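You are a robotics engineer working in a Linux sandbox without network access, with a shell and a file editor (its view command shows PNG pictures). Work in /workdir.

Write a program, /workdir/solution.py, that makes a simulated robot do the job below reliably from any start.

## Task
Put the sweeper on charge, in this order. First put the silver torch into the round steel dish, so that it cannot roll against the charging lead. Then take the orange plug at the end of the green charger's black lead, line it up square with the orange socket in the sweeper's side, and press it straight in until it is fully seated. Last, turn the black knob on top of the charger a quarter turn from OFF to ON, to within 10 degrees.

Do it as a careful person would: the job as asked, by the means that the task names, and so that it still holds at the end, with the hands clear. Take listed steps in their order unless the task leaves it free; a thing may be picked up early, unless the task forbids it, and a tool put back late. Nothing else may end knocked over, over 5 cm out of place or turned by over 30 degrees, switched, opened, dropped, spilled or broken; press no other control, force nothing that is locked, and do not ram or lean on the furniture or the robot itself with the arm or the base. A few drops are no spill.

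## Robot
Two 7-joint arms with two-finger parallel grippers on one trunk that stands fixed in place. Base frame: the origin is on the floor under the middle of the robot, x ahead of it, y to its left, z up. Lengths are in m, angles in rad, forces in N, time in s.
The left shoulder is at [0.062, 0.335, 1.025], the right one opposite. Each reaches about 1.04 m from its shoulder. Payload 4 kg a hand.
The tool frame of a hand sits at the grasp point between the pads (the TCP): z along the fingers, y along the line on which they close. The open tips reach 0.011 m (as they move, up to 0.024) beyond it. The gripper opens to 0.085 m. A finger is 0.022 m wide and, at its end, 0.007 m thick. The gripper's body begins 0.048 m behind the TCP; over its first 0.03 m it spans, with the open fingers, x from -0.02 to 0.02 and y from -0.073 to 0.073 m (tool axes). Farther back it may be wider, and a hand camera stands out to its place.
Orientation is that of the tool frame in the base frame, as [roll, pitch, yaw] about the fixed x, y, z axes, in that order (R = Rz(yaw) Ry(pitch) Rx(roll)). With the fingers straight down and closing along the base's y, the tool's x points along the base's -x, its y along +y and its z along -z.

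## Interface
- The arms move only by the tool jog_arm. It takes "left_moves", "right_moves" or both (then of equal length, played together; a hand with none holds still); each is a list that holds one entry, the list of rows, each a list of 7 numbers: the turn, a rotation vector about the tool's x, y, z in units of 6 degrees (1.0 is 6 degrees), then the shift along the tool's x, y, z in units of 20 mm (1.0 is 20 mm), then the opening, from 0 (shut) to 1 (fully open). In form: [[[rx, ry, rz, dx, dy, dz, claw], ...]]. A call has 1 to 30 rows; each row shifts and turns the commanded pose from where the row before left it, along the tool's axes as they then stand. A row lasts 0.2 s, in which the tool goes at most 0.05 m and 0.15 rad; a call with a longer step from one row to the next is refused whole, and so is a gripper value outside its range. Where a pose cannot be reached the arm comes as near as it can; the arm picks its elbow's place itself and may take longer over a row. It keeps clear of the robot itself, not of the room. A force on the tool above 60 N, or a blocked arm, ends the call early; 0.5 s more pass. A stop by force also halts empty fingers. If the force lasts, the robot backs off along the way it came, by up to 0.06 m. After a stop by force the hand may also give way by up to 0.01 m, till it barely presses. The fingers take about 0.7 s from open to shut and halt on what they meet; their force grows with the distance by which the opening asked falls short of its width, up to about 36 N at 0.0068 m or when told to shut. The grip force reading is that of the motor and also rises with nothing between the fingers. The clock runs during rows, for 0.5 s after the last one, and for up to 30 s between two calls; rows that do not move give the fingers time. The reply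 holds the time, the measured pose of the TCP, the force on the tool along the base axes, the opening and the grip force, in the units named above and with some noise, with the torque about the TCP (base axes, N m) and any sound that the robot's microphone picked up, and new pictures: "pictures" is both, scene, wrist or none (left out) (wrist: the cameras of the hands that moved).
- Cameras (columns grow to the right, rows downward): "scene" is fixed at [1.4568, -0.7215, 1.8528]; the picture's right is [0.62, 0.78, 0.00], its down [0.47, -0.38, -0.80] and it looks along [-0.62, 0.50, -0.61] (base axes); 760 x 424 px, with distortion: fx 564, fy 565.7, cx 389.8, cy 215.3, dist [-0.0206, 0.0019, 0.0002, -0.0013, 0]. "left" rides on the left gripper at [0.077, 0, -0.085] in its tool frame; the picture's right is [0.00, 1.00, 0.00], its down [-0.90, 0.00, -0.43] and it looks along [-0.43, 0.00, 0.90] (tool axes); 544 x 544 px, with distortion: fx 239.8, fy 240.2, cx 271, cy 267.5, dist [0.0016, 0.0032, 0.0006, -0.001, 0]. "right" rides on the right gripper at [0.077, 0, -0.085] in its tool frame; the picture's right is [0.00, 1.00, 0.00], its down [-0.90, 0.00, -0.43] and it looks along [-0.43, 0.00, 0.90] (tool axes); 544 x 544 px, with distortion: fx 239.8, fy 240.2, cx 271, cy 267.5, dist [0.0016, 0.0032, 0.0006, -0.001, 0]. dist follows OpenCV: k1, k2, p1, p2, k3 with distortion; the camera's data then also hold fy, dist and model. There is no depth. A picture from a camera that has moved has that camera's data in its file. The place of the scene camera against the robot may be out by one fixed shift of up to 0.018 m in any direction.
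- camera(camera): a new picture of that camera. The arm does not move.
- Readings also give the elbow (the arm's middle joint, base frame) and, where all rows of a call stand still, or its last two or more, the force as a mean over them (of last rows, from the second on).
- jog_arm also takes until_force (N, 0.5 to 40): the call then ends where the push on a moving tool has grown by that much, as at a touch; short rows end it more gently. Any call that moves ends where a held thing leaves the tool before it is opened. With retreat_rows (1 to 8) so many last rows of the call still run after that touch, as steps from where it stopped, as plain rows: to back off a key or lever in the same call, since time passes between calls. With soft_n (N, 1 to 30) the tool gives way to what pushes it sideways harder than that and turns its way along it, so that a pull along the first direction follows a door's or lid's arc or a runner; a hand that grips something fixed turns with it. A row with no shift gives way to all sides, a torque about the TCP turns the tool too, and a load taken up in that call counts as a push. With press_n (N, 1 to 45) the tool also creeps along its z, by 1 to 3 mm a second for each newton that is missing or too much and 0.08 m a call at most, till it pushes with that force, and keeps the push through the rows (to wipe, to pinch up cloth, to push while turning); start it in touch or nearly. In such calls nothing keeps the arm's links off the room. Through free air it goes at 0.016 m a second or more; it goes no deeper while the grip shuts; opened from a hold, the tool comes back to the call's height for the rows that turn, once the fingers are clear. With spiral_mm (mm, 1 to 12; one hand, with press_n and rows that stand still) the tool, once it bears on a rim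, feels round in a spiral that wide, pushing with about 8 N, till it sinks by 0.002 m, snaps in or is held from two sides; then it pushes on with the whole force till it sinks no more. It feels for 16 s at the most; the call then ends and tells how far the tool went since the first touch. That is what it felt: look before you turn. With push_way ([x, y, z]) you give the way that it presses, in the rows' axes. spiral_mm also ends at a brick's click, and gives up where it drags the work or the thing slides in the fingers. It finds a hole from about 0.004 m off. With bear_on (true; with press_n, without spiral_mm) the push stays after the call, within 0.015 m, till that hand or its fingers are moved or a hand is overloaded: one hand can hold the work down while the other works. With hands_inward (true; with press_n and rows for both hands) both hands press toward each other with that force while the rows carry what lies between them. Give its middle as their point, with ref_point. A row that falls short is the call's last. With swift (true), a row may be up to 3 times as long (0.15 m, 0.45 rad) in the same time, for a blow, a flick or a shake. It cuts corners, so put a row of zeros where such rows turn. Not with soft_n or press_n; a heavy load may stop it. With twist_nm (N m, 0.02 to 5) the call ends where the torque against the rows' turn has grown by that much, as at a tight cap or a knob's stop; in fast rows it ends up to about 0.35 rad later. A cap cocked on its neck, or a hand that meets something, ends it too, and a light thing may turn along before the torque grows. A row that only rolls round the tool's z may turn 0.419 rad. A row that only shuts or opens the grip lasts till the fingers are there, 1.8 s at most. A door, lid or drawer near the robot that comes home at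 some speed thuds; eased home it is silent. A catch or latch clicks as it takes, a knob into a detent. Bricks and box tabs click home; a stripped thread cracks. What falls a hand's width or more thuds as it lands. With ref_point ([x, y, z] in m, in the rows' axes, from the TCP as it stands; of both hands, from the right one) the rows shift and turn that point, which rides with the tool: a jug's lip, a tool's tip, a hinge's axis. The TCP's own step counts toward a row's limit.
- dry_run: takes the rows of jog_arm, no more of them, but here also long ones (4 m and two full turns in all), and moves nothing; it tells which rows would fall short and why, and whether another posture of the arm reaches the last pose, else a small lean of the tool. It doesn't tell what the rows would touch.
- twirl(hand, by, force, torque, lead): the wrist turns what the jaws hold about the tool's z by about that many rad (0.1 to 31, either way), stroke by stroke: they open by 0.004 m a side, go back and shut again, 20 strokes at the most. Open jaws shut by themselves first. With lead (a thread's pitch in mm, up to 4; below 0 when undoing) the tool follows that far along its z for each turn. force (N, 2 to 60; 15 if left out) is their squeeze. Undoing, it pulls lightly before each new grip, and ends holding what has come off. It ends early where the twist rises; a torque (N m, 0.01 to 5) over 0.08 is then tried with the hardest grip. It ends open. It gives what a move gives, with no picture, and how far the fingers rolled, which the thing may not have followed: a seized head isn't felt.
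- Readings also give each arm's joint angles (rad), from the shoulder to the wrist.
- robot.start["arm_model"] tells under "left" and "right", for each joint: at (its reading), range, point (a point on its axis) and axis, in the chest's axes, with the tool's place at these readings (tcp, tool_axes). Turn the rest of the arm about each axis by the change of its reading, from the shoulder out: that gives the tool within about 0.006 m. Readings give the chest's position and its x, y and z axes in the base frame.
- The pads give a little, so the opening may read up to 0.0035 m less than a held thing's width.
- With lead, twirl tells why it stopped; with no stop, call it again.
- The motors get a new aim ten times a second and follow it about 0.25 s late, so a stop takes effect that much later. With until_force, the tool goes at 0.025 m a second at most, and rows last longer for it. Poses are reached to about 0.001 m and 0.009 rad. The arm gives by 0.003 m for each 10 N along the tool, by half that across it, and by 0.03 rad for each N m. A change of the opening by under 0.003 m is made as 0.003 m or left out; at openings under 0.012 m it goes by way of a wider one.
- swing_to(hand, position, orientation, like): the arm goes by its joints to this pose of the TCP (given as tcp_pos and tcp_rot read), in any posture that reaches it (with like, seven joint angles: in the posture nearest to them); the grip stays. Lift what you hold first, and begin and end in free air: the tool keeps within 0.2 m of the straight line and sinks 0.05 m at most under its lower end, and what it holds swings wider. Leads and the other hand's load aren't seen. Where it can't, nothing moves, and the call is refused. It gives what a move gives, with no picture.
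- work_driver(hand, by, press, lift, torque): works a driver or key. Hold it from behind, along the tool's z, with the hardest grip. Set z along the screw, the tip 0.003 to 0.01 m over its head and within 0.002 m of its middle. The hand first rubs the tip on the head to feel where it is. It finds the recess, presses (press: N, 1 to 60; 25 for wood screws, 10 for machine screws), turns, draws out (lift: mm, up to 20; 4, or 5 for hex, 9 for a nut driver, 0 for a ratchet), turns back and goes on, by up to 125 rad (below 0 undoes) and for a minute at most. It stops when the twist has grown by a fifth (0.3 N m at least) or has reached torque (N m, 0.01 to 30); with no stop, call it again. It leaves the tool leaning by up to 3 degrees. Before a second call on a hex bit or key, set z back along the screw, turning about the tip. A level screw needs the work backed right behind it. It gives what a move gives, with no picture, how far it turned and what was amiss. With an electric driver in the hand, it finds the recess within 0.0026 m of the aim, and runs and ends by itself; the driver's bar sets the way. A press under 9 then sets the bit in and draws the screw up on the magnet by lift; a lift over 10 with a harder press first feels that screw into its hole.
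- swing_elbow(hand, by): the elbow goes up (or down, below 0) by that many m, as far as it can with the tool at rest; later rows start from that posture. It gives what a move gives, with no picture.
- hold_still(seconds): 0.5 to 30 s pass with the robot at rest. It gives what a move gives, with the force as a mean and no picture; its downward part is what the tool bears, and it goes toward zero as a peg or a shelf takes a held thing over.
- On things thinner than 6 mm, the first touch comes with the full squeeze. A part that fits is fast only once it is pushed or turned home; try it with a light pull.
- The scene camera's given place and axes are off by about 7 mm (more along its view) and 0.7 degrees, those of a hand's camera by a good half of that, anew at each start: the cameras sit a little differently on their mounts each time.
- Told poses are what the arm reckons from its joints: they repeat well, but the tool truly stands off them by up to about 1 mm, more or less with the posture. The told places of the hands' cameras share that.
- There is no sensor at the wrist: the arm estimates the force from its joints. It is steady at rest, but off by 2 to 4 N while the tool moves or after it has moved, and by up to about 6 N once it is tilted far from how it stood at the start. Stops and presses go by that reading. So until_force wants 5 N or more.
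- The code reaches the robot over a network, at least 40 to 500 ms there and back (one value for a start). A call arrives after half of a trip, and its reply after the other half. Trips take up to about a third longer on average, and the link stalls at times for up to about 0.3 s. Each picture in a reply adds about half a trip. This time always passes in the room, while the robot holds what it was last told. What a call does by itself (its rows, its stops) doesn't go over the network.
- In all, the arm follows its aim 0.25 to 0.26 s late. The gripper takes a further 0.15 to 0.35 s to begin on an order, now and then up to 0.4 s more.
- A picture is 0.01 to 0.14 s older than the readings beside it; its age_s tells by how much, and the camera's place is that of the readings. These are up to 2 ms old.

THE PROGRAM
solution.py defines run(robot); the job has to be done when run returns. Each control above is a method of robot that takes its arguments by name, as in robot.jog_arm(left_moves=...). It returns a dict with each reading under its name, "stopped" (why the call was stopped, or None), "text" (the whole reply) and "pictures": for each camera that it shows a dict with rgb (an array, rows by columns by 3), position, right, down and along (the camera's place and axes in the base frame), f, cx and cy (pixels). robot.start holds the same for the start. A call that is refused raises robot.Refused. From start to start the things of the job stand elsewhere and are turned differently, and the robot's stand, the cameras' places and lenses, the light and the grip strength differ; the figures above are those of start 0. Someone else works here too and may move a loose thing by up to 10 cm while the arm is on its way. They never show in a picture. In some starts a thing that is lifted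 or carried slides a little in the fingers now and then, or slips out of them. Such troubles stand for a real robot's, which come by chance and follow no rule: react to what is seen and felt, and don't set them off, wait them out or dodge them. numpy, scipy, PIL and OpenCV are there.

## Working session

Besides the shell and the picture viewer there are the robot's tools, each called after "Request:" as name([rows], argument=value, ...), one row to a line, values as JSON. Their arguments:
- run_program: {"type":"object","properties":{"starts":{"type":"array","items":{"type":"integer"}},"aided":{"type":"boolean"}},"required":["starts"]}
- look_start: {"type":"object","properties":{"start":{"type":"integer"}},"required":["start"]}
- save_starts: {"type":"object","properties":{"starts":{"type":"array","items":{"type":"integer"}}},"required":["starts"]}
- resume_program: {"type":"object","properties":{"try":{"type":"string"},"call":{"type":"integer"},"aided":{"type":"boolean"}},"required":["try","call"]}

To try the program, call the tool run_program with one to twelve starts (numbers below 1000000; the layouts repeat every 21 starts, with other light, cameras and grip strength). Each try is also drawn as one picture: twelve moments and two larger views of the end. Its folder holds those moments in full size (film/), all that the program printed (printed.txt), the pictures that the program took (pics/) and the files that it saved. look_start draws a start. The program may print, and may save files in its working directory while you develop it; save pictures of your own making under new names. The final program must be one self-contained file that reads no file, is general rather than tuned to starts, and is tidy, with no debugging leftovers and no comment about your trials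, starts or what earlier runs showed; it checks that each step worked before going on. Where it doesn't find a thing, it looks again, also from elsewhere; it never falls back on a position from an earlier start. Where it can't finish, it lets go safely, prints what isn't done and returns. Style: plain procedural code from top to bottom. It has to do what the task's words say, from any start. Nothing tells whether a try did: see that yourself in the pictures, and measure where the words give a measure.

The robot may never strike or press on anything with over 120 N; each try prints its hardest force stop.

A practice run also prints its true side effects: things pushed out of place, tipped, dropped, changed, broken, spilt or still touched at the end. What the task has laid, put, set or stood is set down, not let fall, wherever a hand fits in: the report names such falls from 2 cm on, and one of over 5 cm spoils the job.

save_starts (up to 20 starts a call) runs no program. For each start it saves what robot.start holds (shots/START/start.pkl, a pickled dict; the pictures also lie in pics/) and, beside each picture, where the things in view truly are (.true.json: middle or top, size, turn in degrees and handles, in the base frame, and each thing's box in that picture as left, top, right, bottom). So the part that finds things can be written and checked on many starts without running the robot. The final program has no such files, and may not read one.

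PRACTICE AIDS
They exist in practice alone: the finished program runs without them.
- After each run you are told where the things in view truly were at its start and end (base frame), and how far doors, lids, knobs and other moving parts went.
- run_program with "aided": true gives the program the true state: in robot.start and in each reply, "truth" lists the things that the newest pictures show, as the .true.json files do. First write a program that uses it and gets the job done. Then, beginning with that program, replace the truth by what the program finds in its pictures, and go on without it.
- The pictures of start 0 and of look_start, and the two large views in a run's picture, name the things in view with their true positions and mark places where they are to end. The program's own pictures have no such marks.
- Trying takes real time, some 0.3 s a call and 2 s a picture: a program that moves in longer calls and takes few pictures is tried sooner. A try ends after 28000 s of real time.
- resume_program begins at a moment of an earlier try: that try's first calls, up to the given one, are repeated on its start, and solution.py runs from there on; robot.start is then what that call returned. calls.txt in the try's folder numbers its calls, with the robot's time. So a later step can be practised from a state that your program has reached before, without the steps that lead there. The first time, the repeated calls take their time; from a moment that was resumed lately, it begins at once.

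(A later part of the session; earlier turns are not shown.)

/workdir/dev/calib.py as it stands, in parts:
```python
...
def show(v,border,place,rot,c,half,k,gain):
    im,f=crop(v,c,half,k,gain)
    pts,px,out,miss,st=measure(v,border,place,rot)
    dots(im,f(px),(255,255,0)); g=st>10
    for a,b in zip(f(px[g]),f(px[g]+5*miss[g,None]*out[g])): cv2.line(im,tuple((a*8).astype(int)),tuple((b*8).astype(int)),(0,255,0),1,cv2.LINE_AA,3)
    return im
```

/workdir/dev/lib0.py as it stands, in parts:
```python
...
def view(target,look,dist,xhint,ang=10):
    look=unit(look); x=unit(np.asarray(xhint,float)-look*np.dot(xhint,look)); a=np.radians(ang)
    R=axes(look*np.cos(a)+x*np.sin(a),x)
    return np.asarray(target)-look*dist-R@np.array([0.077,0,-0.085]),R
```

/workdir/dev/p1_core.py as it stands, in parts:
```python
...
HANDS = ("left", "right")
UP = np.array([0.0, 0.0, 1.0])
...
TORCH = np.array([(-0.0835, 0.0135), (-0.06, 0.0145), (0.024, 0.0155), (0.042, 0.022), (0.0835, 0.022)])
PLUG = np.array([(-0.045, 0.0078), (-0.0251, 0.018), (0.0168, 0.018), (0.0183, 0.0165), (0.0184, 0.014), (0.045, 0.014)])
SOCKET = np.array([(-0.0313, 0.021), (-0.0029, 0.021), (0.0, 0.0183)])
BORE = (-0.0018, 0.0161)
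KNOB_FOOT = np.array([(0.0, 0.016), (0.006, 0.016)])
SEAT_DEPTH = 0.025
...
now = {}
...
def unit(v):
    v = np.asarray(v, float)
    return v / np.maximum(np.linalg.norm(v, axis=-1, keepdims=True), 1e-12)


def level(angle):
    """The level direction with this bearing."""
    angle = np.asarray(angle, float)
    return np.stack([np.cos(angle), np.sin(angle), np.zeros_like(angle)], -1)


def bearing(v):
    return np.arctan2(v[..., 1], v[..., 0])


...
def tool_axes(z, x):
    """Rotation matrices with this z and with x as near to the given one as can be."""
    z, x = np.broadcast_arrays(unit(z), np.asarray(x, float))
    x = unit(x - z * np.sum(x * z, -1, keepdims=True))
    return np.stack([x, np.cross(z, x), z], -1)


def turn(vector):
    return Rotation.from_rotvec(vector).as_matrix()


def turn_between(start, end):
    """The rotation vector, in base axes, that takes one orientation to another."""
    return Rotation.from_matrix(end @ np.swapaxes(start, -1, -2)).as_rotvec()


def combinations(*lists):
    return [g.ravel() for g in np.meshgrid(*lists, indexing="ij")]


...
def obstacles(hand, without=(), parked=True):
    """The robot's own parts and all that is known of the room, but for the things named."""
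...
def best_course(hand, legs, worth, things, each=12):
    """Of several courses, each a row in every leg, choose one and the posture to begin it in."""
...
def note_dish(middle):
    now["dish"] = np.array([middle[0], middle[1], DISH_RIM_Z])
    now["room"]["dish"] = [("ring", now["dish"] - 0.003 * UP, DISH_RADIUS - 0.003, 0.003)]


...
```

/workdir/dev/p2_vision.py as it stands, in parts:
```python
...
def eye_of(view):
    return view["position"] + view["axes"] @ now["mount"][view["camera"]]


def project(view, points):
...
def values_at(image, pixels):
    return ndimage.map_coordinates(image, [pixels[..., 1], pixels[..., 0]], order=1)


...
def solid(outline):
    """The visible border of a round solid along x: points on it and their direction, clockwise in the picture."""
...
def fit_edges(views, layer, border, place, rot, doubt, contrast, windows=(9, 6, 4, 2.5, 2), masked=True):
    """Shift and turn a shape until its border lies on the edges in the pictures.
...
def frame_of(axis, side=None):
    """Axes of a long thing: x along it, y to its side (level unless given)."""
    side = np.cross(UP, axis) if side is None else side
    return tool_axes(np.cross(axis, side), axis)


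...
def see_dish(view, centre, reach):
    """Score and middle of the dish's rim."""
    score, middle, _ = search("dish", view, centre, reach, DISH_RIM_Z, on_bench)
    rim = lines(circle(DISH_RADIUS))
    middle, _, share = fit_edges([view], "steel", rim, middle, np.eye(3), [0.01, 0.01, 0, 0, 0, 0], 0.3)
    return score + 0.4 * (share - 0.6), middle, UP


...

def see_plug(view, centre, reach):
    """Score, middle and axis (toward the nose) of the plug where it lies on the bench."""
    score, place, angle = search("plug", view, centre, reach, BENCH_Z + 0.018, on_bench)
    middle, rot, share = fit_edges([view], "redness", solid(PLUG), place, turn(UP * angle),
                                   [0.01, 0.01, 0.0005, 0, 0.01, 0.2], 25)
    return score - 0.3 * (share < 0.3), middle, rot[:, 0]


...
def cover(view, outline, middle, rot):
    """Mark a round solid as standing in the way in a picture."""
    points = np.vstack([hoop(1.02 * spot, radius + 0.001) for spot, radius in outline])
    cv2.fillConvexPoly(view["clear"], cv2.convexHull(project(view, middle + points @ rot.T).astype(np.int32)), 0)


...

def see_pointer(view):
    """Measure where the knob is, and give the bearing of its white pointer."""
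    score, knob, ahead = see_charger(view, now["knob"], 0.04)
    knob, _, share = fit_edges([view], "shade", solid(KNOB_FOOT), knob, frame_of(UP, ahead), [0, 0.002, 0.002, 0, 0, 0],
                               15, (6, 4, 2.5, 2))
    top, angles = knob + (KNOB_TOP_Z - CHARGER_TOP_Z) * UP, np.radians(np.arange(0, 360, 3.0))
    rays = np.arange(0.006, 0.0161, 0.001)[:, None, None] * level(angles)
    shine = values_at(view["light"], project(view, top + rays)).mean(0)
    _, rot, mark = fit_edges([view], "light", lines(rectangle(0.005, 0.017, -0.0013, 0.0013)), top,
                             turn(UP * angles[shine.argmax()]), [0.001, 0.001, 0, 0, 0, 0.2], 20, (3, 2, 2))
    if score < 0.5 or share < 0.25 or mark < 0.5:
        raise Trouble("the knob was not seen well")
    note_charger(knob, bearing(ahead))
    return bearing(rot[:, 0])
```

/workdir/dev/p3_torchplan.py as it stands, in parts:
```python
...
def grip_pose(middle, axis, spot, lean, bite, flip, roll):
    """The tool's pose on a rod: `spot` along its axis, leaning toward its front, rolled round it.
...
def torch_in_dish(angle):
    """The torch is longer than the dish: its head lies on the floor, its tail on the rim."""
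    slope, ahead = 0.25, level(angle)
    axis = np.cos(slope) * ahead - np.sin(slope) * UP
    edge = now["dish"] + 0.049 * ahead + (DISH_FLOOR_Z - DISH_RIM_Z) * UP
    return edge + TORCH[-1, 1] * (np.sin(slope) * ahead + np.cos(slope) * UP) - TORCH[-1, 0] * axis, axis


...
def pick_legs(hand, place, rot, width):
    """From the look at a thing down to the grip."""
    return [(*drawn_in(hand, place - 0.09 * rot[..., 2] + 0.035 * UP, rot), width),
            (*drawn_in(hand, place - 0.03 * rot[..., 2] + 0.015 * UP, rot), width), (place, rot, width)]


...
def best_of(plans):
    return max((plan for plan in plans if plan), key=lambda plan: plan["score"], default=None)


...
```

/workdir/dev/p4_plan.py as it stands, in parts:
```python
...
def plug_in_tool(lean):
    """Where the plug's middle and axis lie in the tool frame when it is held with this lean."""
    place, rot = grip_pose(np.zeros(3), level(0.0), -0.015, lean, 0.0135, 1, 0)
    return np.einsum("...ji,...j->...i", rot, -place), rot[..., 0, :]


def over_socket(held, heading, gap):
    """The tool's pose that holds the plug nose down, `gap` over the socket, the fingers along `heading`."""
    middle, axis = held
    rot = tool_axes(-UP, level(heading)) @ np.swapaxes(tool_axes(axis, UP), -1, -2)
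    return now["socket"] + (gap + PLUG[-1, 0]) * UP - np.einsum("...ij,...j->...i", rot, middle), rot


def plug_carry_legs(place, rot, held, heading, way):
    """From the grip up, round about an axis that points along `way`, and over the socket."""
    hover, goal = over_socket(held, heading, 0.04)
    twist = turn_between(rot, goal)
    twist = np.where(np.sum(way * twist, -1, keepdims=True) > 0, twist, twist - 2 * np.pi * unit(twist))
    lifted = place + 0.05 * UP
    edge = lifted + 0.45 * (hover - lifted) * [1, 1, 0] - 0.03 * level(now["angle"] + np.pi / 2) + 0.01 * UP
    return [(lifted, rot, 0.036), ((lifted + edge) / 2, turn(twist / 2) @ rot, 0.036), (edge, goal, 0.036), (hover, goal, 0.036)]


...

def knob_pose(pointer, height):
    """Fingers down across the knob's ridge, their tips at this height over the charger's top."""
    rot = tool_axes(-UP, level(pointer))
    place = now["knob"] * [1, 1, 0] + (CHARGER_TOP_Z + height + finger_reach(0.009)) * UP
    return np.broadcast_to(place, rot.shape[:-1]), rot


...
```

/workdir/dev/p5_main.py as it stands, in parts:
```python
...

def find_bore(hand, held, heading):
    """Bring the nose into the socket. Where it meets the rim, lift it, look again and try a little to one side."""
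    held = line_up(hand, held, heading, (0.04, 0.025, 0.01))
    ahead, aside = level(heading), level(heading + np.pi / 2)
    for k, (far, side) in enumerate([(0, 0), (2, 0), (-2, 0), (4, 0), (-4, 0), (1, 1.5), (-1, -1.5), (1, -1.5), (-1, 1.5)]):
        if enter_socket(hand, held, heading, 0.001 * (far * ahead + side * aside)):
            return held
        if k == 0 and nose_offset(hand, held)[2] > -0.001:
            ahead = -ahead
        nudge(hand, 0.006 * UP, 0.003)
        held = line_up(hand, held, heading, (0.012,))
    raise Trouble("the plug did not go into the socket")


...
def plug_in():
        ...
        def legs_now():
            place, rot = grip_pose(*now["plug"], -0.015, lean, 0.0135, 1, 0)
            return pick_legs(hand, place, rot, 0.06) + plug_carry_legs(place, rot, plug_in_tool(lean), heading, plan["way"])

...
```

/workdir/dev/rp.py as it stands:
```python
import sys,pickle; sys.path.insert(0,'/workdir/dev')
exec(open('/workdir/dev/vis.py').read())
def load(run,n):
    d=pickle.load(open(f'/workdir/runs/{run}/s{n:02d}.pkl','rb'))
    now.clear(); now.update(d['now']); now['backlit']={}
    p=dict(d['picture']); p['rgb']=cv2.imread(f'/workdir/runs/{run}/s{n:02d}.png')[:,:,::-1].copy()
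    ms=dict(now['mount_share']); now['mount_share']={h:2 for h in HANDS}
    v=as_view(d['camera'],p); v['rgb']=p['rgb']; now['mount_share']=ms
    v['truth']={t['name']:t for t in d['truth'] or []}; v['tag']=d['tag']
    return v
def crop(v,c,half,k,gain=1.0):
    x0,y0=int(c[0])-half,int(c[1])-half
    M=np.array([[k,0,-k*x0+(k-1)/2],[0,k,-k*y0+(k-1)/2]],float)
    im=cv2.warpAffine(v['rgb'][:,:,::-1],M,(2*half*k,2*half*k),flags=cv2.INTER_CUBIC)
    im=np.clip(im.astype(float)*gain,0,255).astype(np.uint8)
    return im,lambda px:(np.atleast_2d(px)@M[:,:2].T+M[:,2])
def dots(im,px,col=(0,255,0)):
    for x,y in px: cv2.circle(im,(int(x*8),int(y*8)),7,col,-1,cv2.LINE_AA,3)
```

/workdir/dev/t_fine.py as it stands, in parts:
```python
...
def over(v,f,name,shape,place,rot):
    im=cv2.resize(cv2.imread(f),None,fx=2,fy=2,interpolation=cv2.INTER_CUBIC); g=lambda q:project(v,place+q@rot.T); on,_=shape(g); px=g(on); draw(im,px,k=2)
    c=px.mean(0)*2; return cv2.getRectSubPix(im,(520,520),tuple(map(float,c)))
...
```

View /tmp/o.png

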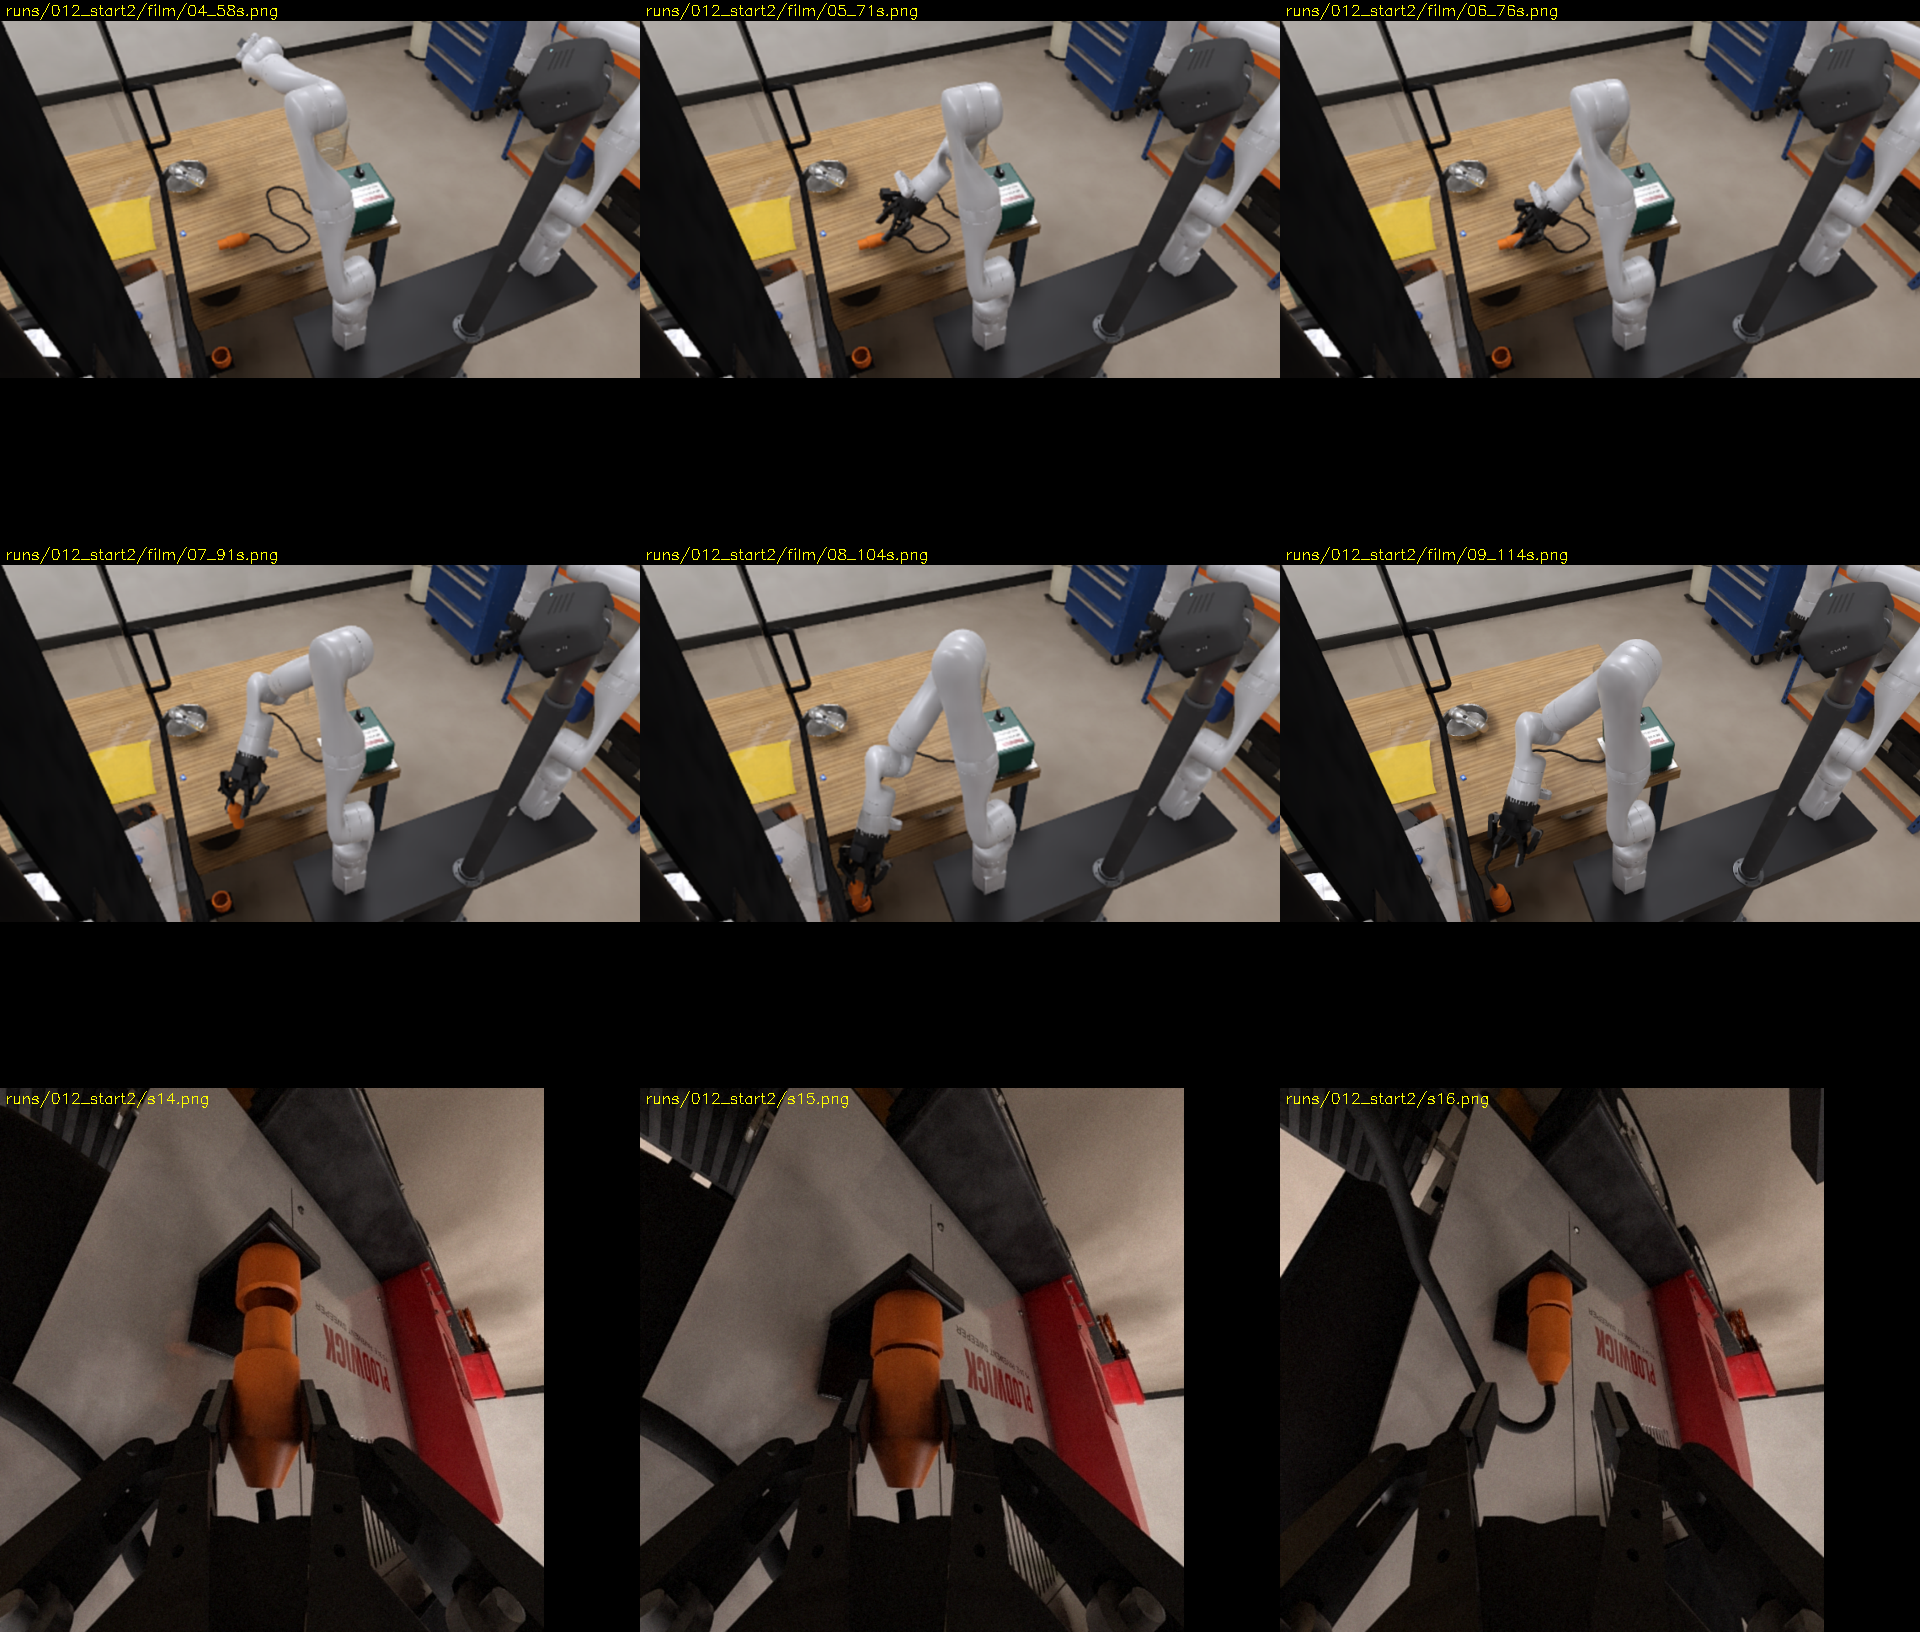

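```bash
cd /workdir; python3 - <<'EOF'
s=open('dev/p1_core.py').read()
s=s.replace("SOCKET = np.array([(-0.0313, 0.021), (-0.0029, 0.021), (0.0, 0.0183)])\nBORE = (-0.0018, 0.0161)\n","SOCKET = np.array([(-0.0314, 0.0211), (-0.0029, 0.0211), (0.0, 0.0184)])\nBORE = (-0.0018, 0.0162)\n")
open('dev/p1_core.py','w').write(s)
s=open('dev/p4_plan.py').read()
old=s[s.index('def plug_carry_legs('):s.index('def knob_pose')]
new='''def plug_carry_legs(place, rot, held, heading):
    """From the grip up, round and over the socket.

    The hand has to turn over. The plug's tail passes on the bench's side, or the lead would wind round the wrist.
    """
    hover, goal = over_socket(held, heading, 0.04)
    short = turn_between(rot, goal)
    long = short - 2 * np.pi * unit(short)
    tails = [-np.einsum("...ij,...j->...i", turn(twist / 2) @ rot, held[1]) @ level(now["angle"]) for twist in (short, long)]
    twist = np.where((tails[1] - tails[0] > np.pi - np.linalg.norm(short, axis=-1))[..., None], long, short)
    lifted = place + 0.05 * UP
    edge = lifted + 0.45 * (hover - lifted) * [1, 1, 0] - 0.03 * level(now["angle"] + np.pi / 2) + 0.01 * UP
    return [(lifted, rot, 0.036), ((lifted + edge) / 2, turn(twist / 2) @ rot, 0.036), (edge, goal, 0.036), (hover, goal, 0.036)]


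def plan_plug():
    """Take the plug with the hand leaning toward its nose, so that it can stay clear of the sweeper's side."""
    lean, off_square = combinations(np.radians([36, 42, 48]), np.radians([-30, -15, 0, 15, 30, 45, 50, 55]))
    heading = now["angle"] + np.pi / 2 + off_square
    place, rot = grip_pose(*now["plug"], -0.015, lean, 0.0135, 1, 0 * lean)
    held = plug_in_tool(lean)
    seat, goal = over_socket(held, heading, -SEAT_DEPTH)
    inserting = plug_carry_legs(place, rot, held, heading) + [(seat, goal, 0.052), (seat - 0.09 * goal[:, :, 2], goal, 0.052)]
    worth = -0.5 * np.abs(off_square) - 0.5 * np.abs(lean - np.radians(42))
    plan = best_of(best_course(hand, pick_legs(hand, place, rot, 0.06) + inserting, worth,
                               obstacles(hand, without=("plug", "socket")), 32) for hand in HANDS)
    if plan:
        plan.update(lean=lean[plan["index"]], heading=heading[plan["index"]])
    return plan


'''
s=s.replace(old,new)
open('dev/p4_plan.py','w').write(s)
s=open('dev/p2_vision.py').read()
s=s.replace('''def see_plug(view''','''def see_torch_in_dish(view):
    """The share of its border that was seen, and the middle and axis, of a torch whose tail stands over the rim."""
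    middles, axes = torch_in_dish(np.radians(np.arange(0, 360, 3)))
    tails = middles + np.array([-0.078, -0.07, -0.062])[:, None, None] * axes + 0.008 * UP
    beside = 0.025 * unit(np.cross(UP, axes))
    shine = [values_at(view["silver"], project(view, tails + k * beside)).mean(0) for k in (0, -1, 1)]
    best = np.argmax(ndimage.uniform_filter1d(shine[0] - np.maximum(shine[1], shine[2]), 3, mode="wrap"))
    fits = []
    for swing in (0, -0.12, 0.12, -0.24, 0.24):
        axis = turn(swing * UP) @ axes[best]
        guess = middles[best] + 0.06 * (axis - axes[best]), frame_of(axis)
        fits.append(fit_edges([view], "colours", solid(TORCH), *guess, [0.01, 0.008, 0.002, 0, 0.04, 0.1], 25, (6, 4, 3, 2)))
    middle, rot, share = max(fits, key=lambda fit: fit[2])
    return share, middle, rot[:, 0]


def see_plug(view''')
s=s.replace('''def see_pointer(view''','''def see_plug_in_socket(view):
    """How deep the plug stands in the socket, by a picture from the side; 0 if it does not stand there."""
    upright = tool_axes((now["socket"] - eye_of(view)) * [1, 1, 0], -UP)
    seat = now["socket"] + (PLUG[-1, 0] - SEAT_DEPTH) * UP
    around = dict(view, clear=view["clear"].copy())
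    cover(around, PLUG[:4] * [1.2, 1], seat, upright)
    rim, _, share = fit_edges([around], "colours", solid(SOCKET), now["socket"], upright * [-1, -1, 1],
                              [0.002, 0.002, 0.001, 0, 0, 0], 20, (3, 2, 2))
    seat += rim - now["socket"]
    cover(view, SOCKET, rim, upright * [-1, -1, 1])
    doubt = [0.008, 0.002, 0.001, 0, 0.02, 0.05]
    middle, rot, _ = fit_edges([view], "redness", solid(PLUG[:4]), seat, upright, doubt, 25, (9, 6, 4, 3))
    middle, rot, seen = fit_edges([view], "colours", solid(PLUG[:4]), middle, rot, np.multiply(doubt, 0.3), 25, (2.5, 2))
    print(share, seen, rim - now["socket"], middle - seat, rot[:, 0])
    return (rim - middle)[2] + PLUG[-1, 0] if min(share, seen) > 0.5 else 0.0


def see_pointer(view''')
open('dev/p2_vision.py','w').write(s)
s=open('dev/p5_main.py').read()
s=s.replace(', heading, plan["way"])',', heading)')
open('dev/p5_main.py','w').write(s)
EOF
sed -i "s/^def load/for f in ('p3_torchplan','p4_plan'): exec(open(f'\/workdir\/dev\/{f}.py').read())\ndef load/" dev/rp.py
cat > /tmp/a.py <<'EOF'
exec(open('/workdir/dev/calib.py').read())
ims=[]
for run in ('011_start0','011_start1','011_start2','011_start6'):
    for n in (1,6):
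        v=load(run,n); sc,d,_=see_dish(v,now['dish'],.13); note_dish(d)
        t0=time.time(); r=see_torch_in_dish(v); t=v['truth']['torch']; print(run,n,r,(r[1]-t['centre'])*1000,np.degrees(bearing(r[2]))-t['yaw'],time.time()-t0)
    ims.append(show(v,solid(TORCH),r[1],frame_of(r[2]),project(v,r[1]),80,5,1))
for run in ('011_start0','011_start1','011_start2','011_start6','012_start2'):
    v=load(run,16); print(run,see_plug_in_socket(v),v['truth']['orange charge plug'])
cv2.imwrite('/tmp/o.png',np.vstack([np.hstack(ims[:2]),np.hstack(ims[2:])]))
EOF
python3 /tmp/a.py
```

```text
011_start0 1 (np.float32(0.12764296), array([0.9478, 0.0115, 0.9436]), array([ 0.9702,  0.0908, -0.2246])) [ 45.8379 169.5422  21.6163] 61.34813421571073 0.09825515747070312
011_start0 6 (np.float32(0.8193993), array([0.9458, 0.006 , 0.944 ]), array([ 0.961 , -0.1659, -0.2211])) [-0.2349  1.0444 -8.0222] 1.2079160000127516 0.09388208389282227
011_start1 1 (np.float32(0.16118108), array([0.9422, 0.0293, 0.9447]), array([ 0.9494,  0.2041, -0.2387])) [ 79.1685 134.2524  22.722 ] 74.13468779855447 0.09309720993041992
011_start1 6 (np.float32(0.78234595), array([0.931, 0.06 , 0.945]), array([ 0.9584, -0.1706, -0.229 ])) [ 0.9977  0.9972 -6.9931] 0.9066500295620905 0.08881330490112305
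011_start2 1 (np.float32(0.1537013), array([0.6326, 0.6613, 0.9441]), array([ 0.8822,  0.3975, -0.2523])) [-42.445  164.3389  22.1438] -1.7426634945010449 0.10143637657165527
011_start2 6 (np.float32(0.7410769), array([0.6433, 0.6404, 0.944 ]), array([ 0.8286,  0.5034, -0.2449])) [ 0.2839 -0.5684 -7.9728] 1.2817057640362997 0.09619855880737305
011_start6 1 (np.float32(0.16199039), array([0.6014, 0.743 , 0.9443]), array([ 0.9082,  0.3396, -0.2448])) [-161.5531  177.0457   22.2718] -151.4973524999988 0.11205124855041504
011_start6 6 (np.float32(0.6523248), array([0.6414, 0.7455, 0.9435]), array([-0.6345, -0.7328, -0.2459])) [-1.5687  0.547  -8.4811] 0.11406138305693503 0.09805607795715332
0.9692308 0.72619045 [ 0.      0.     -0.0001] [-0.0007  0.0006  0.0001] [-0.0196  0.0196 -0.9996]
011_start0 0.02494964953849961 {'name': 'orange charge plug', 'centre': [0.594, 0.361, 0.891], 'size': [0.037, 0.037, 0.09], 'yaw': 133.0, 'tilt': 0, 'foot_top_z': [0.846, 0.937]}
0.95454544 0.70238096 [ 0.0004 -0.0003 -0.    ] [-0.0009  0.0007 -0.0001] [-0.019   0.0183 -0.9997]
011_start1 0.025131676103837555 {'name': 'orange charge plug', 'centre': [0.559, 0.467, 0.891], 'size': [0.037, 0.037, 0.09], 'yaw': 133.0, 'tilt': 0, 'foot_top_z': [0.846, 0.937]}
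0.8378885 0.7294118 [ 0.      0.     -0.0002] [ 0.0002 -0.0001 -0.001 ] [ 0.0038  0.0051 -1.    ]
011_start2 0.02602567163927312 {'name': 'orange charge plug', 'centre': [0.065, 0.675, 0.891], 'size': [0.037, 0.037, 0.09], 'yaw': -131.0, 'tilt': 0, 'foot_top_z': [0.846, 0.937]}
0.86567163 0.67045456 [ 0.0002  0.0002 -0.0003] [-0.0005 -0.0007 -0.0008] [-0.0167 -0.0166 -0.9997]
011_start6 0.02578562227352839 {'name': 'orange charge plug', 'centre': [0.115, 0.725, 0.891], 'size': [0.037, 0.037, 0.09], 'yaw': -136.0, 'tilt': 0, 'foot_top_z': [0.846, 0.937]}
0.9508197 0.63596934 [ 0.0001 -0.     -0.0004] [-0.0005 -0.0007 -0.0012] [-0.0158 -0.0151 -0.9998]
012_start2 0.02624723230322175 {'name': 'orange charge plug', 'centre': [0.065, 0.675, 0.891], 'size': [0.037, 0.037, 0.09], 'yaw': -140.0, 'tilt': 0, 'foot_top_z': [0.846, 0.937]}
```

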